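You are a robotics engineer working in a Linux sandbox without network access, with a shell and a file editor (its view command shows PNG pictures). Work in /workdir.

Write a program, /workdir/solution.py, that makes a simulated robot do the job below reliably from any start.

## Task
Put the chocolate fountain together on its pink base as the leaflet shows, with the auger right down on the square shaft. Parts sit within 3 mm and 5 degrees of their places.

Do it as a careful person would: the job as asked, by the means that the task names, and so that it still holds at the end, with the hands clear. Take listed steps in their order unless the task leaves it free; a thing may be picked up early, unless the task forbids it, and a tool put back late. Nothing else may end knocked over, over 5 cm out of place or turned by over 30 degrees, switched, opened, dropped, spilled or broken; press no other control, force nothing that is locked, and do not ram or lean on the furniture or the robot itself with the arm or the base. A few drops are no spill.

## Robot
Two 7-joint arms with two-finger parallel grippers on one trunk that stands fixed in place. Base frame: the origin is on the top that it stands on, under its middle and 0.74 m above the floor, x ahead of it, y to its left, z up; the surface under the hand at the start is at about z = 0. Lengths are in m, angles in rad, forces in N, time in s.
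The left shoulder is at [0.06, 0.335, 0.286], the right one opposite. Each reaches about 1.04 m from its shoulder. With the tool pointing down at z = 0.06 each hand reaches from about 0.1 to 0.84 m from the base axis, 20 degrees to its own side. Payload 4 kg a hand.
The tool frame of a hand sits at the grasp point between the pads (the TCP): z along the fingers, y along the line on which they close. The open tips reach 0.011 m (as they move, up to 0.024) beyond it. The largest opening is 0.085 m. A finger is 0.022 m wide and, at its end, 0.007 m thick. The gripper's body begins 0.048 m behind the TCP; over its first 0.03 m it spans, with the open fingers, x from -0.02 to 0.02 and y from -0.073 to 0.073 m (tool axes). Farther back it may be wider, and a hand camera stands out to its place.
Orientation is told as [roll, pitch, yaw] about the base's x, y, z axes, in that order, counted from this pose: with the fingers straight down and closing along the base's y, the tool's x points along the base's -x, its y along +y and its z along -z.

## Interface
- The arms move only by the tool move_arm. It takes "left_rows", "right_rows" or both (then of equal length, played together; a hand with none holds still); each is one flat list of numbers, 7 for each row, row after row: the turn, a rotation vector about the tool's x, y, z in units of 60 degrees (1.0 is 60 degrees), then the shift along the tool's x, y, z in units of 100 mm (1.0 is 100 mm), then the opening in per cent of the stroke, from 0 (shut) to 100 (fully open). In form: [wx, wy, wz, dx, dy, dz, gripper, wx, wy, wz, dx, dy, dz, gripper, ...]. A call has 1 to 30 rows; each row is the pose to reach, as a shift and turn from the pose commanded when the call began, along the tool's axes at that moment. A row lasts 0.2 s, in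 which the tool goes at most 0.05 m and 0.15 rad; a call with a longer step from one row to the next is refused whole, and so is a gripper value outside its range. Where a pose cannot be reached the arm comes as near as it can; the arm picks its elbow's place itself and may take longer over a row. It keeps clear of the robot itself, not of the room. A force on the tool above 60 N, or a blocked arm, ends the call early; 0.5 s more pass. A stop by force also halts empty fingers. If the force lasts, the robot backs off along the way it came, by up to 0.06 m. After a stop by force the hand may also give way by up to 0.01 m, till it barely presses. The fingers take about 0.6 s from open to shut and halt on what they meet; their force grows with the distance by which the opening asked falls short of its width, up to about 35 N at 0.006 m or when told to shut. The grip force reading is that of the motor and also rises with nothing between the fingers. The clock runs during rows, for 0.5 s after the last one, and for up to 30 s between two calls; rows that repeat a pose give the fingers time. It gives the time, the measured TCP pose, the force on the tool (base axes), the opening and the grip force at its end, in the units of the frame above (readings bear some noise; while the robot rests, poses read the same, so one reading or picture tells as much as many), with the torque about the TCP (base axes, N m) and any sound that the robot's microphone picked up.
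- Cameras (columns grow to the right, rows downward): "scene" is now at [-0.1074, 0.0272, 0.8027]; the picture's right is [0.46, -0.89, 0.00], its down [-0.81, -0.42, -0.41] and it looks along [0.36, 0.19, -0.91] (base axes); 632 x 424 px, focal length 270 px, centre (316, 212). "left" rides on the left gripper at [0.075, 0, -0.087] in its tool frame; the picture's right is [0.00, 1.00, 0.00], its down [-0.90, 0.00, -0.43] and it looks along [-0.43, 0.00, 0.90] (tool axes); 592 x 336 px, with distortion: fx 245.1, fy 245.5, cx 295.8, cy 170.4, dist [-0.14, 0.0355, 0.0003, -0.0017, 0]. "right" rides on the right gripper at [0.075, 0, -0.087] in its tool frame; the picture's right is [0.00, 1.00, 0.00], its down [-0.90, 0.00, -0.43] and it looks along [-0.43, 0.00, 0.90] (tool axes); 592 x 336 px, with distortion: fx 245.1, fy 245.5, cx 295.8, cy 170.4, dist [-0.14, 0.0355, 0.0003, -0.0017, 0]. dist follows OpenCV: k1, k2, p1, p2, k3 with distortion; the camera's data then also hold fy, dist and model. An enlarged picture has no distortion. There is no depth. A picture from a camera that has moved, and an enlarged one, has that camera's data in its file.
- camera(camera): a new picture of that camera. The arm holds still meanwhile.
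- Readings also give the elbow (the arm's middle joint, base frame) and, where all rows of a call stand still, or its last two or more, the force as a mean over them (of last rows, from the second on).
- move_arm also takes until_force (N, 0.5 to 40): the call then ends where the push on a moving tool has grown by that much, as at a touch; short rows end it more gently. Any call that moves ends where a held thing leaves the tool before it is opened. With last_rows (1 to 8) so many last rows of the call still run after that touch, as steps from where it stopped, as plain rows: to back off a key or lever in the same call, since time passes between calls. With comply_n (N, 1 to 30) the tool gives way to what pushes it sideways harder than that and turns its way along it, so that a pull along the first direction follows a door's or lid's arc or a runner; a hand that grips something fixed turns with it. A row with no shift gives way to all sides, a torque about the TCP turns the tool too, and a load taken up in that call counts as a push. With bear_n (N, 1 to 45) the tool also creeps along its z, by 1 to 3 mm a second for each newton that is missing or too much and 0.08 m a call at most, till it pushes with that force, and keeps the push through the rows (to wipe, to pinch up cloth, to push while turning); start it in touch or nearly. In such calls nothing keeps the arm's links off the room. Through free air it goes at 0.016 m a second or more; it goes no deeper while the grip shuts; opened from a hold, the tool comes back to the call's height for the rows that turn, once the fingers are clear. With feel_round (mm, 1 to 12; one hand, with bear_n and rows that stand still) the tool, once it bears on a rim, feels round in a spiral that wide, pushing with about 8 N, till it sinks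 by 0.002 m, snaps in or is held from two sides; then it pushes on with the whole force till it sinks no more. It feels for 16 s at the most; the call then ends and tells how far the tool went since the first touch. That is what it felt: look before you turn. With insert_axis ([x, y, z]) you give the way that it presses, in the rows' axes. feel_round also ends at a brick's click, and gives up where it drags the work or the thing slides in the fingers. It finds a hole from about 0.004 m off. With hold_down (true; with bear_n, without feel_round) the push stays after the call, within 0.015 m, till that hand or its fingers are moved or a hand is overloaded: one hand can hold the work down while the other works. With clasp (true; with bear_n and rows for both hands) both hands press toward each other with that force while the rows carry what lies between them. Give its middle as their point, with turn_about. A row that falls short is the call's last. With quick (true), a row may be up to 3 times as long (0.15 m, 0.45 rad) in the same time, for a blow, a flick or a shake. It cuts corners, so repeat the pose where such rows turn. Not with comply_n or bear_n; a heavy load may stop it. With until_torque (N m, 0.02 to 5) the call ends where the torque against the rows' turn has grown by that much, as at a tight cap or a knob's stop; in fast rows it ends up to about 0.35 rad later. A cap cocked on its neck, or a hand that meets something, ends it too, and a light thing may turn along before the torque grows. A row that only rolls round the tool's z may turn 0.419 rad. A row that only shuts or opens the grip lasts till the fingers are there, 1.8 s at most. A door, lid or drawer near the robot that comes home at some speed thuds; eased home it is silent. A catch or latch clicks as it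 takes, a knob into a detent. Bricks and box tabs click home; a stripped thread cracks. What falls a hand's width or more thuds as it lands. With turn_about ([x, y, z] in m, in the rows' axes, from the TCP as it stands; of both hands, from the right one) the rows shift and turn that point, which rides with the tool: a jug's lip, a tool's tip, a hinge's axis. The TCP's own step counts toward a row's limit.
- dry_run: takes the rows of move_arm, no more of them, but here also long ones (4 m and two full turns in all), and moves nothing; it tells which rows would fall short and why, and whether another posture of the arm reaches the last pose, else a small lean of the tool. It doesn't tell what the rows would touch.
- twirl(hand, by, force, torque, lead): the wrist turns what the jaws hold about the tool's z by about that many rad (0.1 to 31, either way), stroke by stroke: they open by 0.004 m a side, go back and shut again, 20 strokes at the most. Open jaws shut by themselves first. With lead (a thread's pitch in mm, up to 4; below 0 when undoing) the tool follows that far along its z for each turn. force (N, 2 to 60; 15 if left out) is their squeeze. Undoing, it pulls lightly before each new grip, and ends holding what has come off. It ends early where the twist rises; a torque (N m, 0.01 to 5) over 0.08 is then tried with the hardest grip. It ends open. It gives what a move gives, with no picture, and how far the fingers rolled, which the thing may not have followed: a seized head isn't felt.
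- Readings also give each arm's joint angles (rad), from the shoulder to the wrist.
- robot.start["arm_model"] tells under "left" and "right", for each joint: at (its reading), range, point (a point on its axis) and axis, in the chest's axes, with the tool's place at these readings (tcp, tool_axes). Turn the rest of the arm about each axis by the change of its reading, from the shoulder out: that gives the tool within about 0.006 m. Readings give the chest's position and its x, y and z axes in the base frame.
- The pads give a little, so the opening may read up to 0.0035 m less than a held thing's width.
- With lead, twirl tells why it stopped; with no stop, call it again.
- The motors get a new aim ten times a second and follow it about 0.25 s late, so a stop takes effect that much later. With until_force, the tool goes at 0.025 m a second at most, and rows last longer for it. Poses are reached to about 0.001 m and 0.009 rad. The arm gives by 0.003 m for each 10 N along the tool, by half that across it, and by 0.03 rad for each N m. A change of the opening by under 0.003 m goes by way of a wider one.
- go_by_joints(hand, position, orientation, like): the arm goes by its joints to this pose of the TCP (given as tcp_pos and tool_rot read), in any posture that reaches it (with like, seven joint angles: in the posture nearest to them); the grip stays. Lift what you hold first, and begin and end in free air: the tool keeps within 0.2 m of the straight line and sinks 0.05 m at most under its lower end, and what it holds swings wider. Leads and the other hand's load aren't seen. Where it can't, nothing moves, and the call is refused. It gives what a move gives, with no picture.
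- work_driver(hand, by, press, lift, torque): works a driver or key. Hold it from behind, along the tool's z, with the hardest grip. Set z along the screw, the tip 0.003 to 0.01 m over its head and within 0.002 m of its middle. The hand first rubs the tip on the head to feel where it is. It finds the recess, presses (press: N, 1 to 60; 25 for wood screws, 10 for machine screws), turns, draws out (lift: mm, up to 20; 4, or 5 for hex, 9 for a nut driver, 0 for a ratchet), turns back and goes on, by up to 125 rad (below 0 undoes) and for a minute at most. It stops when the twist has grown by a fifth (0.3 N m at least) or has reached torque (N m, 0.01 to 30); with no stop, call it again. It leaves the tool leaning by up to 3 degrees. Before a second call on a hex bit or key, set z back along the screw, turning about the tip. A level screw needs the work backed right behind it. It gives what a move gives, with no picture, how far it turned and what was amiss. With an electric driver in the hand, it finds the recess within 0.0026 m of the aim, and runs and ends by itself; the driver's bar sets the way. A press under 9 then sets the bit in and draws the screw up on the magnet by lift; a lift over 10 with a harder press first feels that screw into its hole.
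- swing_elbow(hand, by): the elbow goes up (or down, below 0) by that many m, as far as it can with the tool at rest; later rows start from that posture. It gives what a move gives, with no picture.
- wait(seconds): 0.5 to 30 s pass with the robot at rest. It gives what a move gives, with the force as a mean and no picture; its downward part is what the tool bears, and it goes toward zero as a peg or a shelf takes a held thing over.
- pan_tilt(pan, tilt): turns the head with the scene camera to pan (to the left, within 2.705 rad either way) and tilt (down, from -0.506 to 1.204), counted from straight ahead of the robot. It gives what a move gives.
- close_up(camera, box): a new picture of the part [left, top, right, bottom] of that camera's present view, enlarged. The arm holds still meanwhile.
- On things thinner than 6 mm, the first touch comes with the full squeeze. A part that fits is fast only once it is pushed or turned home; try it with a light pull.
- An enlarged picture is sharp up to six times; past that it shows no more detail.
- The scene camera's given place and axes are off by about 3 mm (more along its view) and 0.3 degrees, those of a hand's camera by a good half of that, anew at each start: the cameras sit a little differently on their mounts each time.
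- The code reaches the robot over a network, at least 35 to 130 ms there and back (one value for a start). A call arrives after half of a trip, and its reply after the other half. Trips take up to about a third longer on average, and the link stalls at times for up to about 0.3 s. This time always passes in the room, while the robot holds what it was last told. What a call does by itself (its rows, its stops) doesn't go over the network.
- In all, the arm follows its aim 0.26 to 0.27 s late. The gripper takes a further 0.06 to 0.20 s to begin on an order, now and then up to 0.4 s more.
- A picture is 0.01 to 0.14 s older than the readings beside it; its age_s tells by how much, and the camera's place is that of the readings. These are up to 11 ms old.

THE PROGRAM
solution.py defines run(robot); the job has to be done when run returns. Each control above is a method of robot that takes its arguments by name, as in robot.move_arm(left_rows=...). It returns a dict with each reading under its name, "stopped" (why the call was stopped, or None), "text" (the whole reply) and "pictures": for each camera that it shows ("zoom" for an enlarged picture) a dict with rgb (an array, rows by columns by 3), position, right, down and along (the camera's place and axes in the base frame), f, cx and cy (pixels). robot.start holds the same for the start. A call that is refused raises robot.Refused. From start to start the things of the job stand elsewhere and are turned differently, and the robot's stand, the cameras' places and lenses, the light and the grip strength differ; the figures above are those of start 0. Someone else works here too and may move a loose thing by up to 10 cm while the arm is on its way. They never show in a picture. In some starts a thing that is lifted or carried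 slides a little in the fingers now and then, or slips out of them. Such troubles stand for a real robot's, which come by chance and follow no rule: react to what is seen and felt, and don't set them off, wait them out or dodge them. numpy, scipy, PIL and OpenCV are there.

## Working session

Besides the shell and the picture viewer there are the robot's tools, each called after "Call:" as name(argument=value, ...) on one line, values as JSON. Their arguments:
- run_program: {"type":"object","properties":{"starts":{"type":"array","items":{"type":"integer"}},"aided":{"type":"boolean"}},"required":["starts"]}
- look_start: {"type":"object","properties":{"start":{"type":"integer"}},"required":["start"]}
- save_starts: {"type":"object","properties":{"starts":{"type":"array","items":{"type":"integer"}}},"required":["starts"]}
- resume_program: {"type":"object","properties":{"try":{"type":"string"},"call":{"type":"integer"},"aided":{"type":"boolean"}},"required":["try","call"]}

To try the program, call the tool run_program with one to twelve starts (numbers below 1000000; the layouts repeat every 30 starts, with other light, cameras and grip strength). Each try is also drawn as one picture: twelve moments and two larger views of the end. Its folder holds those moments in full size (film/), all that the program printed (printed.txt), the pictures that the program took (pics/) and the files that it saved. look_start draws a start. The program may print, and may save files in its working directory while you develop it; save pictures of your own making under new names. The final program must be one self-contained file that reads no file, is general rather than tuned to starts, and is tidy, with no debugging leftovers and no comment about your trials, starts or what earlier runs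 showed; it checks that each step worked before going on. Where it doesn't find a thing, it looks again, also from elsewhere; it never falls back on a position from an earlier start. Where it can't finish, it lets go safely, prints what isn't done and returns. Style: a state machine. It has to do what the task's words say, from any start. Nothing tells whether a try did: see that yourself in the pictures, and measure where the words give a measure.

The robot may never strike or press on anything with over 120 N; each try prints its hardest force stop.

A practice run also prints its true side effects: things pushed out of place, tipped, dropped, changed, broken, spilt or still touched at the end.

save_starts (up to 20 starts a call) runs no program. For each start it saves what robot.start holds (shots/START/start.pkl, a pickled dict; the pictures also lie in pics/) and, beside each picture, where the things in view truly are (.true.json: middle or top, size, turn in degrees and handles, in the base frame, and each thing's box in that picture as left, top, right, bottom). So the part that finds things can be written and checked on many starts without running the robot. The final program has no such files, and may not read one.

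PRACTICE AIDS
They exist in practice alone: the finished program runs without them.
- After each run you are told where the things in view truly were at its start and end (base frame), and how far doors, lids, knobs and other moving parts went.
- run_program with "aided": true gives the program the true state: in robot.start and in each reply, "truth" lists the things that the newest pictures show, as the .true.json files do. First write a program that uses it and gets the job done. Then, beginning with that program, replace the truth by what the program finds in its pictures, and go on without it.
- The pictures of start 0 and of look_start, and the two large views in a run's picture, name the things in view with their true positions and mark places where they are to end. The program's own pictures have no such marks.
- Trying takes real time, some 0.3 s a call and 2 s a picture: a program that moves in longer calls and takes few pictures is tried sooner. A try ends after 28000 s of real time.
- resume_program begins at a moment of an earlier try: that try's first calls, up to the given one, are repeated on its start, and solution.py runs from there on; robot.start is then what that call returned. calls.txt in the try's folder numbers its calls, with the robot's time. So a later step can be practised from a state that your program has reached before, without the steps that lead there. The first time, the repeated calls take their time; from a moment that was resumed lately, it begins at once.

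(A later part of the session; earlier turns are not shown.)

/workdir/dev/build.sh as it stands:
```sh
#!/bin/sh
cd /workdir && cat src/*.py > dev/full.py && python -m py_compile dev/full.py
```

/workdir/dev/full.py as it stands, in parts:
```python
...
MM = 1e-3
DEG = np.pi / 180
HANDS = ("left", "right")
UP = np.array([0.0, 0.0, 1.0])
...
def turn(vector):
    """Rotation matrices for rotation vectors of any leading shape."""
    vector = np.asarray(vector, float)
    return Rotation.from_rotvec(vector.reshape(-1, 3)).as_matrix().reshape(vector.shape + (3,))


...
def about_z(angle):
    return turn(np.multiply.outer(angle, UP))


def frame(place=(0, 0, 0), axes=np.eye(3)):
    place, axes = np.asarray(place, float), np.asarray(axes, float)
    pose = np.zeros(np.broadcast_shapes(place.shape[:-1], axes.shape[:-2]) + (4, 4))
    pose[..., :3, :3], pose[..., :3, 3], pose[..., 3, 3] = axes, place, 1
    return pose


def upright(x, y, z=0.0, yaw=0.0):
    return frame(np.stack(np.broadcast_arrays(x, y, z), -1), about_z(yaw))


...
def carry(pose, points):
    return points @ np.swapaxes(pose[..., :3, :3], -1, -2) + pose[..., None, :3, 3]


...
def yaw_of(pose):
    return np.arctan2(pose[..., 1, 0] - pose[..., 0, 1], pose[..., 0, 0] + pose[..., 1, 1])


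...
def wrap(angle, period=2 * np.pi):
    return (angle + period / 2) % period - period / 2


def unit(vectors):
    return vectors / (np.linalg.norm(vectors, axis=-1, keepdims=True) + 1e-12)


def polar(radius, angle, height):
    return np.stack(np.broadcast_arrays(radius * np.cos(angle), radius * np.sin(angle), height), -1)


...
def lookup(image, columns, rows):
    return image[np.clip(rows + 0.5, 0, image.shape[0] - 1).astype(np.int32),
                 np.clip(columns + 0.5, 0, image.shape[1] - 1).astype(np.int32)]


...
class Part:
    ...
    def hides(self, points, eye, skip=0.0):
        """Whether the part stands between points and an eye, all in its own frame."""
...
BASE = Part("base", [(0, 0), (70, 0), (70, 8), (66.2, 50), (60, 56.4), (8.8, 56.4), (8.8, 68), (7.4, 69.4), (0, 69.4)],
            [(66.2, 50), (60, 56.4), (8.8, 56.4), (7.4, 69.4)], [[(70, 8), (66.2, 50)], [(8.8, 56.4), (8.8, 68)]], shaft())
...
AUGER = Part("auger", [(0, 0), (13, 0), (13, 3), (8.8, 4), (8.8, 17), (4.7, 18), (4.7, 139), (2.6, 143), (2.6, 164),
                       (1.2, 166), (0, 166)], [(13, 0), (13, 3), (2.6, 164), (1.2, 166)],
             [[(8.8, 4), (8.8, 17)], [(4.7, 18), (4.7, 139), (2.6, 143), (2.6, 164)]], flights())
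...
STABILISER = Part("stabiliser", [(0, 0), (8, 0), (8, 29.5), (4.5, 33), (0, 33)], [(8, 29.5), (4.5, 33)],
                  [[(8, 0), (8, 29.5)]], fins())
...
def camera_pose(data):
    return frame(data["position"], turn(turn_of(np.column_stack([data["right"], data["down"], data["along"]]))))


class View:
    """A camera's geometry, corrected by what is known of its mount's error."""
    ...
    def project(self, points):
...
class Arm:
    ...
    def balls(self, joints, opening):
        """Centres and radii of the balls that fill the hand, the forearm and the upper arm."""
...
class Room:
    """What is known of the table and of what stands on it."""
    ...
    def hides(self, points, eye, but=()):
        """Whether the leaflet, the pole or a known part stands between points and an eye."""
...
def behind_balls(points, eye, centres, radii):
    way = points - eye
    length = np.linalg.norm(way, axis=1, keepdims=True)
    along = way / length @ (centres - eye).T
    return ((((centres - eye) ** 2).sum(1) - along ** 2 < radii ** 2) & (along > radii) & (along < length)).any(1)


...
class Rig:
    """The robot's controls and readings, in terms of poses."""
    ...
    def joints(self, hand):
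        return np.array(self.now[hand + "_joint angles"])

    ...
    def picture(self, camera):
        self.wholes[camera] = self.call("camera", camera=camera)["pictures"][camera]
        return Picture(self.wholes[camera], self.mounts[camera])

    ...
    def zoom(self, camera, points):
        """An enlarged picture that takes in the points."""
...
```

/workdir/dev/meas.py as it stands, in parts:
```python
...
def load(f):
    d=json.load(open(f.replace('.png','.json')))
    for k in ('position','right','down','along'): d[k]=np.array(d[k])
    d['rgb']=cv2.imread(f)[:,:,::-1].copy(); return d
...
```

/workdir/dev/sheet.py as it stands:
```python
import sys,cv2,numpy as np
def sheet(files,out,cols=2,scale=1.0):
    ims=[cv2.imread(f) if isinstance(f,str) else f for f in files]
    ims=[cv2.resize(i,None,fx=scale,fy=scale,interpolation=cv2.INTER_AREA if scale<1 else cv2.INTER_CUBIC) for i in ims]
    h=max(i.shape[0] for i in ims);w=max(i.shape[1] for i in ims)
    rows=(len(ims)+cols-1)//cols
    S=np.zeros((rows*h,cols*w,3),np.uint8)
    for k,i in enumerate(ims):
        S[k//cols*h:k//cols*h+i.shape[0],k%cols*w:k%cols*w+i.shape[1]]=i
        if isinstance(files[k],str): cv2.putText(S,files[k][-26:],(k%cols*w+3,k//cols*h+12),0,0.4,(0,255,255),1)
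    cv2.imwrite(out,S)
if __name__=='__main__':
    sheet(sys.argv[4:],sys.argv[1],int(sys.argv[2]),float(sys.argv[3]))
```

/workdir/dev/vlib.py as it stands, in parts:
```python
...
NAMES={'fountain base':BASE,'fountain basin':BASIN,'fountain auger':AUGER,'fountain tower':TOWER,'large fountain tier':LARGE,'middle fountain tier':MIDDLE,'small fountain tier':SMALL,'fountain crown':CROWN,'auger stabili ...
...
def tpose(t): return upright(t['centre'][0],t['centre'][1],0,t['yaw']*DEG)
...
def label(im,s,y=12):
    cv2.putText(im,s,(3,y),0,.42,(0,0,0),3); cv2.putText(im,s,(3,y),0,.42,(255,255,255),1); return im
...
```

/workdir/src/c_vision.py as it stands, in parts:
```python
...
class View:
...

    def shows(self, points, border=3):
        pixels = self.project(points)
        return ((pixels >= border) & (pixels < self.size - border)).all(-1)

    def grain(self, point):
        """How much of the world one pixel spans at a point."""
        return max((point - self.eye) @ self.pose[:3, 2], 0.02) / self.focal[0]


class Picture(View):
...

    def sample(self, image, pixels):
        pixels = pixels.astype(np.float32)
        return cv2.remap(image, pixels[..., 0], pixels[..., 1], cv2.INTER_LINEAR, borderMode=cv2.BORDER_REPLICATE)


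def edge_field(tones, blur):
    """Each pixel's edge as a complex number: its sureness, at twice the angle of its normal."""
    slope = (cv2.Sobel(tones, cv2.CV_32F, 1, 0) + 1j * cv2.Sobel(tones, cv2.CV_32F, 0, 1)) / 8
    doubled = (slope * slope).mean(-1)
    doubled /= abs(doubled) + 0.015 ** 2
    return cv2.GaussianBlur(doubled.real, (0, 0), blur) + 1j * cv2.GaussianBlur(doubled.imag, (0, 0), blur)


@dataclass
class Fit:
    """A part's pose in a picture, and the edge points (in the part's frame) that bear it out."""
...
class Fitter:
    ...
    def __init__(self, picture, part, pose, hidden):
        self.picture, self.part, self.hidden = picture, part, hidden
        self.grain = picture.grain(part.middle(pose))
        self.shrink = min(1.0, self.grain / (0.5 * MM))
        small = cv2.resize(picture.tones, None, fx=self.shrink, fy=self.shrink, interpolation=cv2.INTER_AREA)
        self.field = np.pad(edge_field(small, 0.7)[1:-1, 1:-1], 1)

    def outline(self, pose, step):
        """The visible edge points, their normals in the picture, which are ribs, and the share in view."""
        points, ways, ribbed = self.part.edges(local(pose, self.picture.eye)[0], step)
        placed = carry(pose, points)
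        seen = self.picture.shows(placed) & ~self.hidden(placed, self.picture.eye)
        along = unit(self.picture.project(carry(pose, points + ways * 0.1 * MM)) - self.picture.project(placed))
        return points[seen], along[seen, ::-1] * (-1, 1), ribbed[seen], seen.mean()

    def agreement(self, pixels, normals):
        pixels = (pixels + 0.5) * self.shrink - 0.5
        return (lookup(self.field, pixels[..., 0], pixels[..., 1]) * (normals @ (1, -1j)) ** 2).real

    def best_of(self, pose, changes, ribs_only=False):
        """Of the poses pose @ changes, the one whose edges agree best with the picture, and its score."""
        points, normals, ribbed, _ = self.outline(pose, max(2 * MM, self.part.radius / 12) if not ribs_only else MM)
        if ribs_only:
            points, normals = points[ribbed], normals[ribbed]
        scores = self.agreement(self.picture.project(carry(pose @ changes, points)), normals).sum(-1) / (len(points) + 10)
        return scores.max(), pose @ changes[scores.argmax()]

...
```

```bash
cd /workdir
cat > dev/t8.py <<'E'
from vlib import *
ims=[]
for f in sorted(glob.glob('runs/013_*/log.pkl')):
    L=pickle.load(open(f,'rb')); rgb=L['whole']['rgb']; ims.append(label(np.ascontiguousarray(rgb[:,:,::-1]),f))
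    g=np.log(rgb+8.)@(-.7,1,-.3); v=View(L['whole'],camera_pose(L['whole']),np.zeros(6))
    def at(x,y,z): u=v.project(np.array([x,y,z])).astype(int); return np.median(g[u[1]-4:u[1]+5,u[0]-4:u[0]+5])
    P=np.stack(np.broadcast_arrays(np.linspace(.1,.45,30)[:,None],np.linspace(-.35,.35,50),0),-1); px=v.project(P); t=lookup(g,px[...,0],px[...,1])
    c=L['truth']
    print(f,L['whole']['f'],len(L['tiles']),'table',np.percentile(t,[25,50,90]).round(2),'basin',at(*c['fountain basin']['centre']).round(2),'base',at(*c['fountain base']['centre']).round(2),'leaf',at(*c['leaflet']['centre']).round(2),'pole',at(-.05,0,.4).round(2),'floor',at(-.15,.3,0).round(2))
sheet([ims[i] for i in (0,1,3,6,7,9)],'pics/a.png',3,.9)
E
python dev/t8.py
```

```text
runs/013_start0/log.pkl 269.9 15 table [0.15 0.17 0.19] basin 0.02 base -0.32 leaf 0.0 pole -0.01 floor 0.01
runs/013_start11/log.pkl 237.8 15 table [-0.03  0.11  0.15] basin -0.01 base -0.34 leaf -0.04 pole -0.04 floor -0.03
runs/013_start32/log.pkl 258.7 15 table [0.15 0.16 0.17] basin 0.01 base -0.31 leaf -0.01 pole -0.02 floor 0.0
runs/013_start35/log.pkl 304.4 20 table [0.13 0.17 0.19] basin 0.01 base -0.32 leaf 0.0 pole -0.0 floor -0.0
runs/013_start39/log.pkl 285.6 20 table [0.13 0.2  0.22] basin 0.05 base -0.26 leaf 0.03 pole 0.03 floor 0.03
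runs/013_start4/log.pkl 316.9 20 table [0.05 0.19 0.21] basin 0.03 base -0.28 leaf 0.02 pole 0.01 floor 0.04
runs/013_start63/log.pkl 258.5 15 table [0.12 0.15 0.17] basin -0.01 base -0.32 leaf -0.01 pole -0.02 floor -0.01
runs/013_start66/log.pkl 246.5 15 table [0.1  0.13 0.14] basin -0.01 base -0.37 leaf -0.03 pole -0.04 floor -0.04
runs/013_start70/log.pkl 263.0 15 table [0.03 0.16 0.18] basin 0.02 base -0.34 leaf -0.0 pole -0.02 floor -0.02
runs/013_start8/log.pkl 292.6 20 table [0.17 0.18 0.2 ] basin 0.05 base -0.31 leaf 0.01 pole 0.01 floor 0.03
```

View /workdir/pics/a.png

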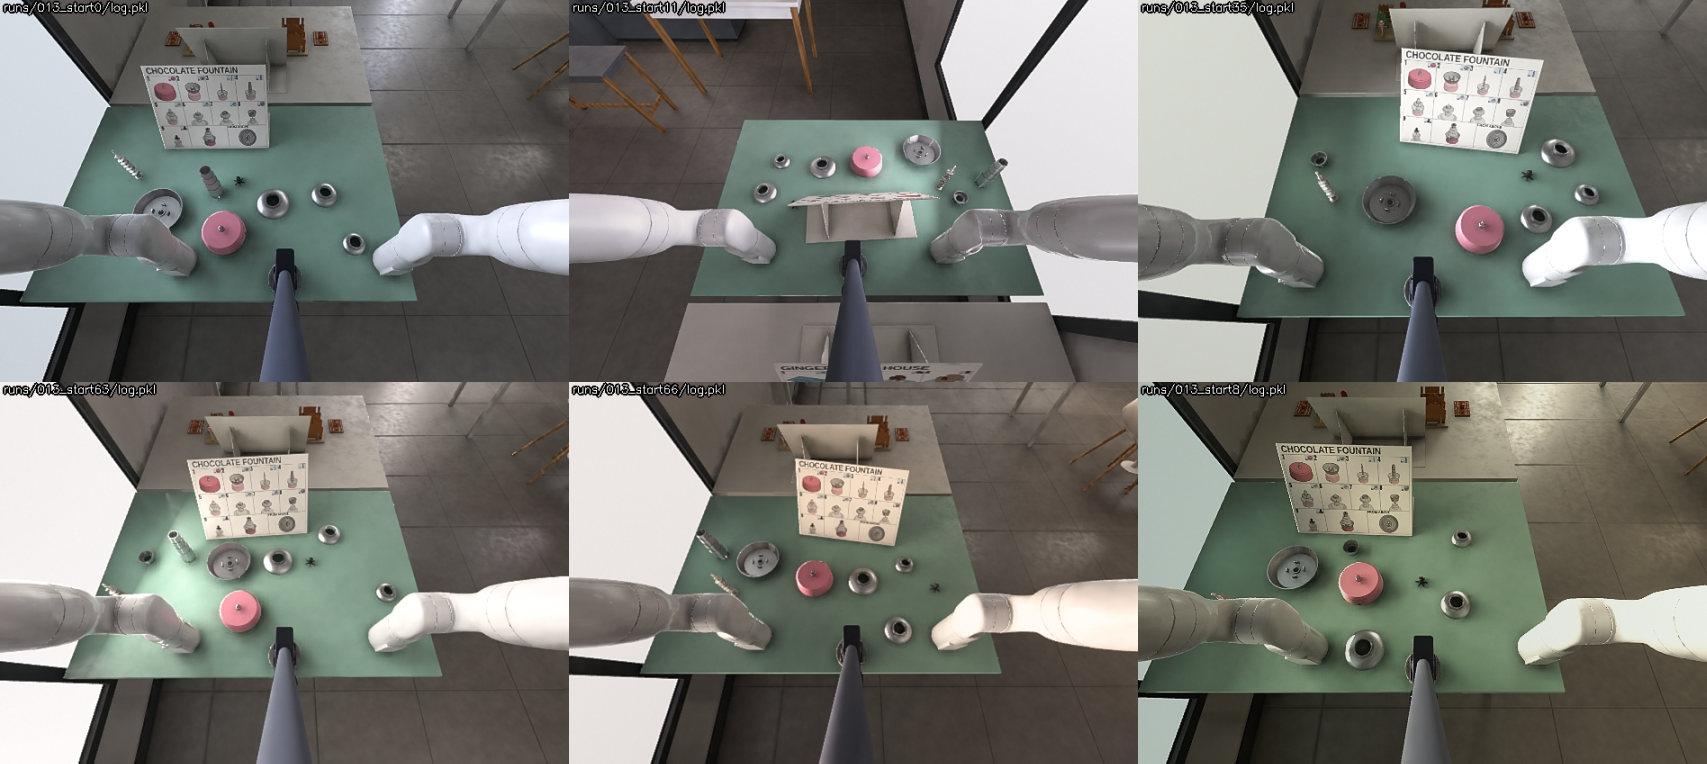

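```bash
cd /workdir && python - <<'E'
s=open('src/c_vision.py').read()
s=s.replace('''
    def sample(self, image''','''        green = cv2.GaussianBlur(np.log(data["rgb"] + np.float32(8)) @ np.float32((-0.7, 1, -0.3)), (0, 0), 1)
        self.green = np.clip((green - np.percentile(green, 90) + 0.14) / 0.08, 0, 1)

    def table_at(self, points):
        """How much the picture looks like the green table at these points, from 0 to 1."""
        return lookup(self.green, *np.moveaxis(self.project(points), -1, 0))

    def sample(self, image''')
s=s.replace('''@dataclass
class Fit:''','''class Edges:
    """A picture's edges, on a coarser scale."""

    def __init__(self, picture, shrink, blur):
        self.shrink = min(1.0, shrink)
        small = cv2.resize(picture.tones, None, fx=self.shrink, fy=self.shrink, interpolation=cv2.INTER_AREA)
        self.field = np.pad(edge_field(small, blur)[1:-1, 1:-1], 1)

    def agreement(self, pixels, normals):
        """From 1 where an edge with that normal runs through the pixel, to -1 where one runs across."""
        pixels = (pixels + 0.5) * self.shrink - 0.5
        return (lookup(self.field, pixels[..., 0], pixels[..., 1]) * (normals[..., 0] - 1j * normals[..., 1]) ** 2).real


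@dataclass
class Fit:''')
a=s.index('        self.shrink = min(1.0, self.grain');b=s.index('    def outline')
s=s[:a]+'        self.edges = Edges(picture, self.grain / (0.5 * MM), 0.7)\n\n'+s[b:]
a=s.index('    def agreement(self, pixels, normals):\n        pixels');b=s.index('    def best_of')
s=s[:a]+s[b:]
s=s.replace('self.agreement(','self.edges.agreement(')
s=s.replace('''        along = unit(self.picture.project(carry(pose, points + ways * 0.1 * MM)) - self.picture.project(placed))
        return points[seen], along[seen, ::-1] * (-1, 1), ribbed[seen], seen.mean()''','''        return points[seen], self.picture.trace(pose, points[seen], ways[seen])[1], ribbed[seen], seen.mean()''')
s=s.replace('''    def shows(self''','''    def trace(self, poses, points, ways):
        """The pixels of a thing's edge points, and the edges' normals there."""
        pixels = self.project(carry(poses, points))
        return pixels, unit(self.project(carry(poses, points + ways * 0.1 * MM)) - pixels)[..., ::-1] * (-1, 1)

    def shows(self''')
open('src/c_vision.py','w').write(s)
E
cat > src/g_find.py <<'E'
# ---------------------------------------------------------------- finding things

def grid(low, high, step):
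    """Points on the table top between two corners."""
    x, y = np.meshgrid(*(np.arange(start, end + 1e-9, step) for start, end in zip(low, high)))
    return np.stack([x.ravel(), y.ravel(), np.zeros(x.size)], -1)


def find_table(picture):
    """The table's two ends and its far edge."""
    places = grid((0.0, -1.0), (0.9, 1.0), 0.01)
    green = places[(picture.table_at(places) > 0.5) & picture.shows(places)]
    if len(green) < 1500:
        return None
    ys, along = np.unique(green[:, 1].round(2), return_counts=True)
    xs, across = np.unique(green[:, 0].round(2), return_counts=True)
    return (ys[along > 12].min(), ys[along > 12].max()), xs[across > 20].max()


def find_leaflet(picture, room):
    """The pose of the leaflet's stand, from the outline of its board and of its floor plate."""
    front, top, back = room.LEAFLET[:3] * (0, 1, 1)
    side, share = np.array([0.21, 0, 0]), np.linspace(0.06, 0.94, 7)[:, None]
    points, ways, outward = [], [], []
    for end in (top, back):
        rise = unit(end - front)
        for start, stop, out in ((front - side, front + side, -rise), (end - side, end + side, rise),
                                 (front - side, end - side, -unit(side)), (front + side, end + side, unit(side))):
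            points += list(start + share * (stop - start))
            ways += [unit(stop - start)] * len(share)
            outward += [out] * len(share)
    points, ways, outward = map(np.array, (points, ways, outward))

    def ranked(poses, width):
        contrast = picture.table_at(carry(poses, points + width * outward)) - picture.table_at(carry(poses, points - width * outward))
        edges = Edges(picture, 1, 0.5 + width / 0.008).agreement(*picture.trace(poses, points, ways))
        scores = (contrast + edges).mean(-1)
        return poses[np.argsort(-scores)], scores.max()

    places = grid((0.05, room.ends[0] + 0.1), (room.far, room.ends[1] - 0.1), 0.015)
    places = places[picture.table_at(places) < 0.5]
    poses = upright(places[:, :1], places[:, 1:2], 0, np.arange(0, 360, 5) * DEG).reshape(-1, 4, 4)
    poses = poses[picture.table_at(carry(poses, grid((-0.18, -0.07), (0.18, 0.07), 0.07))).mean(-1) < 0.15]
    if not len(poses):
        return None
    ticks = np.linspace(-1, 1, 7)
    nudges = upright(*(v.ravel() for v in np.meshgrid(ticks * 0.01, ticks * 0.01, 0, ticks * 3 * DEG)))
    poses, score = ranked((ranked(poses, 0.016)[0][:12, None] @ nudges).reshape(-1, 4, 4), 0.006)
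    return poses[0] if score > 0.4 else None


@lru_cache(None)
def template(part, slant, distance):
    """A part's edges for an eye on the x side, and the spots on the table round it that the eye sees."""
    eye = polar(distance * np.sin(slant), 0, distance * np.cos(slant) + part.height / 2)
    points, ways, ribbed = part.edges(eye, 2.5 * MM)
    kept = np.flatnonzero(~ribbed | (part in (AUGER, STABILISER)))
    kept = kept[np.linspace(0, len(kept) - 1, min(len(kept), 90)).astype(int)]
    around = polar(part.radius + 0.008, np.linspace(0, 2 * np.pi, 14, endpoint=False), 0)
    return points[kept], ways[kept], around[~part.hides(around, eye)]


def spot(picture, part, places, hidden):
    """How well the part, standing upright at each place, would explain the picture."""
    edges = Edges(picture, picture.grain(places.mean(0)) / (1.5 * MM), 0.8)
    inside = UP * part.height * np.linspace(0.2, 0.9, 5)[:, None] + polar(0.3 * part.radius, np.arange(5) * 2.4, 0)
    covered = 1 - picture.table_at(places[:, None] + inside).mean(1)
    sights = picture.eye - places - UP * part.height / 2
    slants = np.round(np.arccos(unit(sights)[:, 2]) / 0.08) * 0.08
    distance = 2 ** np.round(np.log2(np.linalg.norm(sights, axis=1).mean()))
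    scores = np.zeros(len(places))
    likely = (covered > 0.2) & picture.shows(places + UP * part.height / 2, 8)
    likely[likely] = ~hidden(places[likely] + UP * part.height * 0.6, picture.eye)
    for slant in np.unique(slants[likely]):
        chosen = np.flatnonzero(likely & (slants == slant))
        points, ways, around = template(part, slant, distance)
        poses = frame(places[chosen], about_z(np.arctan2(sights[chosen, 1], sights[chosen, 0])))
        spins = upright(0, 0, 0, np.arange(3) * part.period / 3) if part is STABILISER else [np.eye(4)]
        agreement = np.max([edges.agreement(*picture.trace(poses @ spin, points, ways)).mean(1) for spin in spins], 0)
        scores[chosen] = agreement + 0.15 * covered[chosen] + 0.15 * picture.table_at(carry(poses, around)).mean(1)
    return scores


def peaks(places, scores, count, least):
    scores, found = scores.copy(), []
    while len(found) < count and scores.max() > least:
        found.append((scores.max(), places[scores.argmax()]))
        scores[np.linalg.norm(places - found[-1][1], axis=1) < 0.025] = 0
    return found


E
dev/build.sh
cat >> dev/vlib.py <<'E'
def emulate(L,box):
    W=L['whole']; l,t,r,b=box; k=632/(r-l); H=round((b-t)*k); out=np.zeros((H,632,3),np.uint8)
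    for T in L['tiles']:
        m=T['f']/W['f']; s=k/m; rgb=T['rgb']
        if s<.9: rgb=cv2.GaussianBlur(rgb,(0,0),.55/s)
        ox=(W['cx']-l)*k-T['cx']*s+(s-1)/2; oy=(W['cy']-t)*k-T['cy']*s+(s-1)/2
        M=np.array([[s,0,ox],[0,s,oy]]); im=cv2.warpAffine(rgb,M,(632,H),borderMode=cv2.BORDER_REPLICATE)
        mask=cv2.warpAffine(np.ones(rgb.shape[:2],np.uint8)*255,M,(632,H))>60; out[mask]=im[mask]
    return dict(W,rgb=out,f=W['f']*k,cx=(W['cx']-l)*k,cy=(W['cy']-t)*k)
class Replay:
    def __init__(s,L): s.L=L; s.start=dict(L['now'],arm_model=L['start']['arm_model'],pictures=dict(L['start']['pictures'],scene=L['whole'])); s.n=0
    def close_up(s,camera,box): s.n+=1; return {'pictures':{'zoom':emulate(s.L,box)}}
    def camera(s,camera): return {'pictures':{'scene':s.L['whole']}}
E
cat > dev/t9.py <<'E'
from vlib import *
for f in sorted(glob.glob('runs/013_*/log.pkl')):
    L=pickle.load(open(f,'rb')); rig=Rig(Replay(L)); room=Room(); pic=rig.picture('scene'); t=time.time()
    room.ends,room.far=find_table(pic); room.leaflet=find_leaflet(pic,room); T=tpose(L['truth']['leaflet'])
    print(f[9:16],np.round(room.ends,2),room.far,None if room.leaflet is None else ((room.leaflet-T)[:2,3]*1000,round(wrap(yaw_of(room.leaflet)-yaw_of(T))/DEG,1)),f'{time.time()-t:.1f}')
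    B=[rig.arms[h].balls(rig.joints(h),.085) for h in HANDS]; C=np.vstack([b[0] for b in B]+[[a.foot+UP*z] for a in rig.arms.values() for z in (0.03,.1,.17,.24)]); R=np.concatenate([b[1]*.85 for b in B]+[[.05]*8])
    hid=lambda p,e: room.hides(p,e)|behind_balls(p,e,C,R)
    ys=np.linspace(*room.ends,4); pics=[]; t=time.time()
    for a,b in zip(ys,ys[1:]):
        P=grid((0.03,a),(room.far-.1,b),.003); P=P[room.distance(P+UP*.01)>.015]; pics.append((rig.zoom('scene',np.vstack([P,P+.16*UP])),P))
    o=''
    for n,part in NAMES.items():
        P=np.vstack([p for _,p in pics]); S=np.concatenate([spot(z,part,p,hid) for z,p in pics]); pk=peaks(P,S,5,0)
        if n not in L['truth']: o+=f' {part.name[:5]} ?/{pk[0][0]:.2f}'; continue
        c=np.array(L['truth'][n]['centre'][:2]); d=[np.linalg.norm(p[:2]-c) for _,p in pk]; k=int(np.argmin(d))
        o+=f' {part.name[:5]} '+(f'#{k} {pk[k][0]:.2f}/{pk[1 if k==0 else 0][0]:.2f}' if d[k]<.02 else f'MISS/{pk[0][0]:.2f}')
    print('   ',o,f'{time.time()-t:.1f}')
E
python dev/t9.py
```

```text
start0/ [-0.4   0.79] 0.74 (array([2.667, 1.333]), np.float64(0.0)) 1.0
     base #0 0.98/0.91 basin #0 0.80/0.76 auger #0 0.74/0.55 tower #0 0.97/0.73 large #0 1.08/0.89 middl #0 1.04/0.89 small #0 1.02/0.71 crown MISS/0.88 stabi #3 0.50/0.55 8.1
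start11 [-0.64  0.55] 0.72 (array([5.709, 1.321]), np.float64(0.0)) 0.4
     base #2 0.95/0.99 basin #0 1.11/0.85 auger #0 0.70/0.51 tower #0 0.81/0.60 large #0 1.07/0.98 middl #0 1.07/0.94 small #0 1.03/0.75 crown #0 0.74/0.72 stabi MISS/0.58 6.5
start32 [-0.4   0.79] 0.73 (array([ 1.97 , -2.611]), np.float64(1.0)) 0.9
     base #0 0.98/0.87 basin #1 0.72/0.75 auger MISS/0.59 tower #0 0.76/0.72 large #0 1.12/0.97 middl #0 1.09/0.82 small #0 0.98/0.77 crown #1 0.82/0.87 stabi #0 0.54/0.53 6.5
start35 [-0.7   0.49] 0.74 (array([ 2.302, -2.31 ]), np.float64(0.0)) 0.8
     base #1 0.97/1.00 basin #0 1.08/0.79 auger #0 0.68/0.58 tower MISS/0.55 large #0 0.92/0.85 middl #0 0.98/0.79 small #0 0.94/0.76 crown #1 0.76/0.77 stabi MISS/0.53 6.5
start39 [-0.6  0.6] 0.74 (array([4.   , 0.333]), np.float64(0.0)) 1.0
     base #1 0.99/1.05 basin #0 1.14/0.80 auger #0 0.67/0.50 tower #0 0.82/0.60 large #0 1.06/0.83 middl #0 0.89/0.85 small #0 0.94/0.72 crown #0 0.87/0.75 stabi #0 0.52/0.50 6.8
start4/ [-0.59  0.59] 0.73 (array([-3.977,  3.817]), np.float64(-1.0)) 0.9
     base #1 0.93/0.93 basin #0 1.06/0.74 auger #0 0.73/0.61 tower #0 0.77/0.60 large #0 1.02/0.84 middl #0 0.91/0.71 small MISS/0.70 crown #0 0.88/0.77 stabi MISS/0.56 7.2
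start63 [-0.5  0.7] 0.75 (array([7.932, 3.26 ]), np.float64(1.0)) 1.0
     base #0 0.97/0.96 basin #0 1.07/0.83 auger MISS/0.49 tower #0 0.81/0.67 large #0 1.05/0.88 middl #0 0.95/0.86 small #0 0.96/0.78 crown #0 0.77/0.76 stabi MISS/0.55 7.8
start66 [-0.49  0.7 ] 0.74 (array([2.848, 4.264]), np.float64(0.0)) 1.1
     base #1 0.94/1.02 basin #0 1.12/0.82 auger #0 0.69/0.55 tower #0 0.81/0.79 large #0 1.05/0.95 middl #0 1.03/0.83 small #0 0.90/0.74 crown ?/0.79 stabi MISS/0.52 8.4
start70 [-0.65  0.54] 0.7 (array([ 7.381, -0.487]), np.float64(0.0)) 0.9
     base #1 0.94/0.95 basin #0 1.01/0.77 auger #0 0.66/0.56 tower #0 0.74/0.58 large #0 1.05/0.79 middl #0 0.87/0.83 small #0 0.92/0.76 crown #0 0.84/0.78 stabi MISS/0.53 7.3
start8/ [-0.4  0.8] 0.74 (array([ 2.09 , -1.834]), np.float64(0.0)) 1.0
     base #1 0.99/1.04 basin #0 1.14/0.83 auger MISS/0.53 tower MISS/0.66 large #1 0.90/0.98 middl #0 1.08/0.83 small #0 0.93/0.80 crown #0 0.94/0.83 stabi MISS/0.51 7.9
```

```bash
cd /workdir && python - <<'E'
s=open('src/g_find.py').read()
a=s.index('@lru_cache(None)\ndef template');b=s.index('def peaks')
s=s[:a]+'''@lru_cache(None)
def template(part, slant, distance):
    """A part's edges for an eye on the x side, and points just inside and just outside its outline."""
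    eye = polar(distance * np.sin(slant), 0, distance * np.cos(slant) + part.height / 2)
    points, ways, ribbed = part.edges(eye, 2.5 * MM)
    outward = polar(1, np.linspace(0, 2 * np.pi, 16, endpoint=False), 0) @ turn((0, slant, 0)).T
    rim = points[(outward @ points.T).argmax(1)]
    rim, outward = np.vstack([rim, (rim + np.roll(rim, 1, 0)) / 2]), np.vstack([outward, outward])
    kept = np.flatnonzero(~ribbed | (part in (AUGER, STABILISER)))
    kept = kept[np.linspace(0, len(kept) - 1, min(len(kept), 90)).astype(int)]
    inner = rim - 0.005 * outward
    if part in (AUGER, STABILISER):
        inner = polar(0.004, np.arange(12) * 2.4, np.linspace(0.1, 0.8, 12) * part.height)
    return points[kept], ways[kept], inner, rim + 0.005 * outward


def spot(picture, part, places, hidden):
    """How well the part, standing upright at each place, would explain the picture."""
    edges = Edges(picture, picture.grain(places.mean(0)) / (1.5 * MM), 0.8)
    brightness = picture.tones.mean(-1)
    core = polar(0.3 * part.radius, np.arange(5) * 2.4, np.linspace(0.2, 0.9, 5) * part.height)
    sights = picture.eye - places - UP * part.height / 2
    slants = np.round(np.arccos(unit(sights)[:, 2]) / 0.08) * 0.08
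    distance = 2 ** np.round(np.log2(np.linalg.norm(sights, axis=1).mean()))
    scores = np.zeros(len(places))
    likely = (picture.table_at(places[:, None] + core).mean(1) < 0.85) & picture.shows(places + UP * part.height / 2, 8)
    likely[likely] = ~hidden(places[likely] + UP * part.height * 0.6, picture.eye)
    for slant in np.unique(slants[likely]):
        chosen = np.flatnonzero(likely & (slants == slant))
        points, ways, inner, outer = template(part, slant, distance)
        poses = frame(places[chosen], about_z(np.arctan2(sights[chosen, 1], sights[chosen, 0])))
        inner, outer = (np.moveaxis(picture.project(carry(poses, v)), -1, 0) for v in (inner, outer))
        agreement = edges.agreement(*picture.trace(poses, points, ways)).mean(1)
        if part is STABILISER:
            agreement += np.clip(lookup(brightness, *outer).mean(1) - lookup(brightness, *inner).mean(1), 0, 0.6)
        if part is BASE:
            agreement *= np.clip(-lookup(picture.hue, *inner).mean(1) / 0.2 - 0.7, 0, 1)
        filled, alone = 1 - lookup(picture.green, *inner).mean(1), lookup(picture.green, *outer).mean(1)
        scores[chosen] = (agreement + 0.3 * filled) * (0.4 + 0.6 * alone)
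    return scores


'''+s[b:]
open('src/g_find.py','w').write(s)
s=open('src/c_vision.py').read()
s=s.replace("        self.green = np.clip((green - np.percentile(green, 90) + 0.14) / 0.08, 0, 1)","        self.hue = green - np.percentile(green, 90)\n        self.green = np.clip((self.hue + 0.14) / 0.08, 0, 1)")
open('src/c_vision.py','w').write(s)
E
dev/build.sh; python dev/t9.py | grep base
```

```text
     base #0 0.78/0.52 basin #0 0.67/0.61 auger #0 0.74/0.49 tower #0 0.84/0.56 large #0 1.11/0.69 middl #0 1.07/0.71 small #0 1.11/0.52 crown MISS/0.69 stabi #0 1.06/0.77 10.9
     base #0 0.81/0.52 basin #0 1.02/0.71 auger #0 0.70/0.41 tower #0 0.54/0.41 large #0 1.11/0.73 middl #0 1.13/0.71 small #0 1.10/0.61 crown #0 0.75/0.62 stabi MISS/0.55 10.1
     base #0 0.78/0.49 basin #1 0.59/0.59 auger MISS/0.51 tower #0 0.62/0.51 large #0 1.07/0.74 middl #0 1.10/0.60 small #0 1.05/0.55 crown #0 0.82/0.62 stabi #0 0.77/0.77 8.8
     base #0 0.74/0.45 basin #0 1.04/0.64 auger #0 0.68/0.41 tower MISS/0.38 large #0 1.03/0.66 middl #0 1.05/0.57 small #0 0.97/0.62 crown #0 0.84/0.57 stabi #0 0.77/0.76 8.4
     base #0 0.79/0.48 basin #0 1.14/0.65 auger #0 0.66/0.43 tower #0 0.70/0.42 large #0 1.10/0.65 middl #0 1.07/0.66 small #0 1.03/0.57 crown #0 0.90/0.53 stabi #0 1.06/0.74 8.8
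     base #0 0.68/0.40 basin #0 0.99/0.56 auger #0 0.72/0.47 tower #0 0.47/0.43 large #0 1.07/0.63 middl #0 0.94/0.51 small #3 0.38/0.53 crown #0 0.91/0.55 stabi #1 0.72/0.76 8.7
     base #0 0.77/0.52 basin #0 1.06/0.63 auger MISS/0.45 tower #0 0.69/0.49 large #0 1.08/0.70 middl #0 1.06/0.64 small #0 1.05/0.60 crown #0 0.79/0.61 stabi #0 0.94/0.81 10.4
     base #0 0.64/0.46 basin #0 1.07/0.66 auger #0 0.67/0.48 tower #0 0.58/0.57 large #0 1.13/0.78 middl #0 0.96/0.64 small #0 0.99/0.61 crown ?/0.61 stabi #2 0.71/0.74 11.1
     base #0 0.68/0.44 basin #0 0.95/0.58 auger #0 0.66/0.48 tower #0 0.65/0.44 large #0 1.07/0.57 middl #0 0.75/0.62 small #0 1.02/0.58 crown #0 0.88/0.58 stabi #0 1.01/0.76 11.3
     base #0 0.75/0.49 basin #0 1.08/0.65 auger MISS/0.50 tower MISS/0.37 large #1 0.67/0.73 middl #0 1.06/0.61 small #0 0.99/0.60 crown #0 0.95/0.62 stabi #0 0.78/0.75 10.8
```

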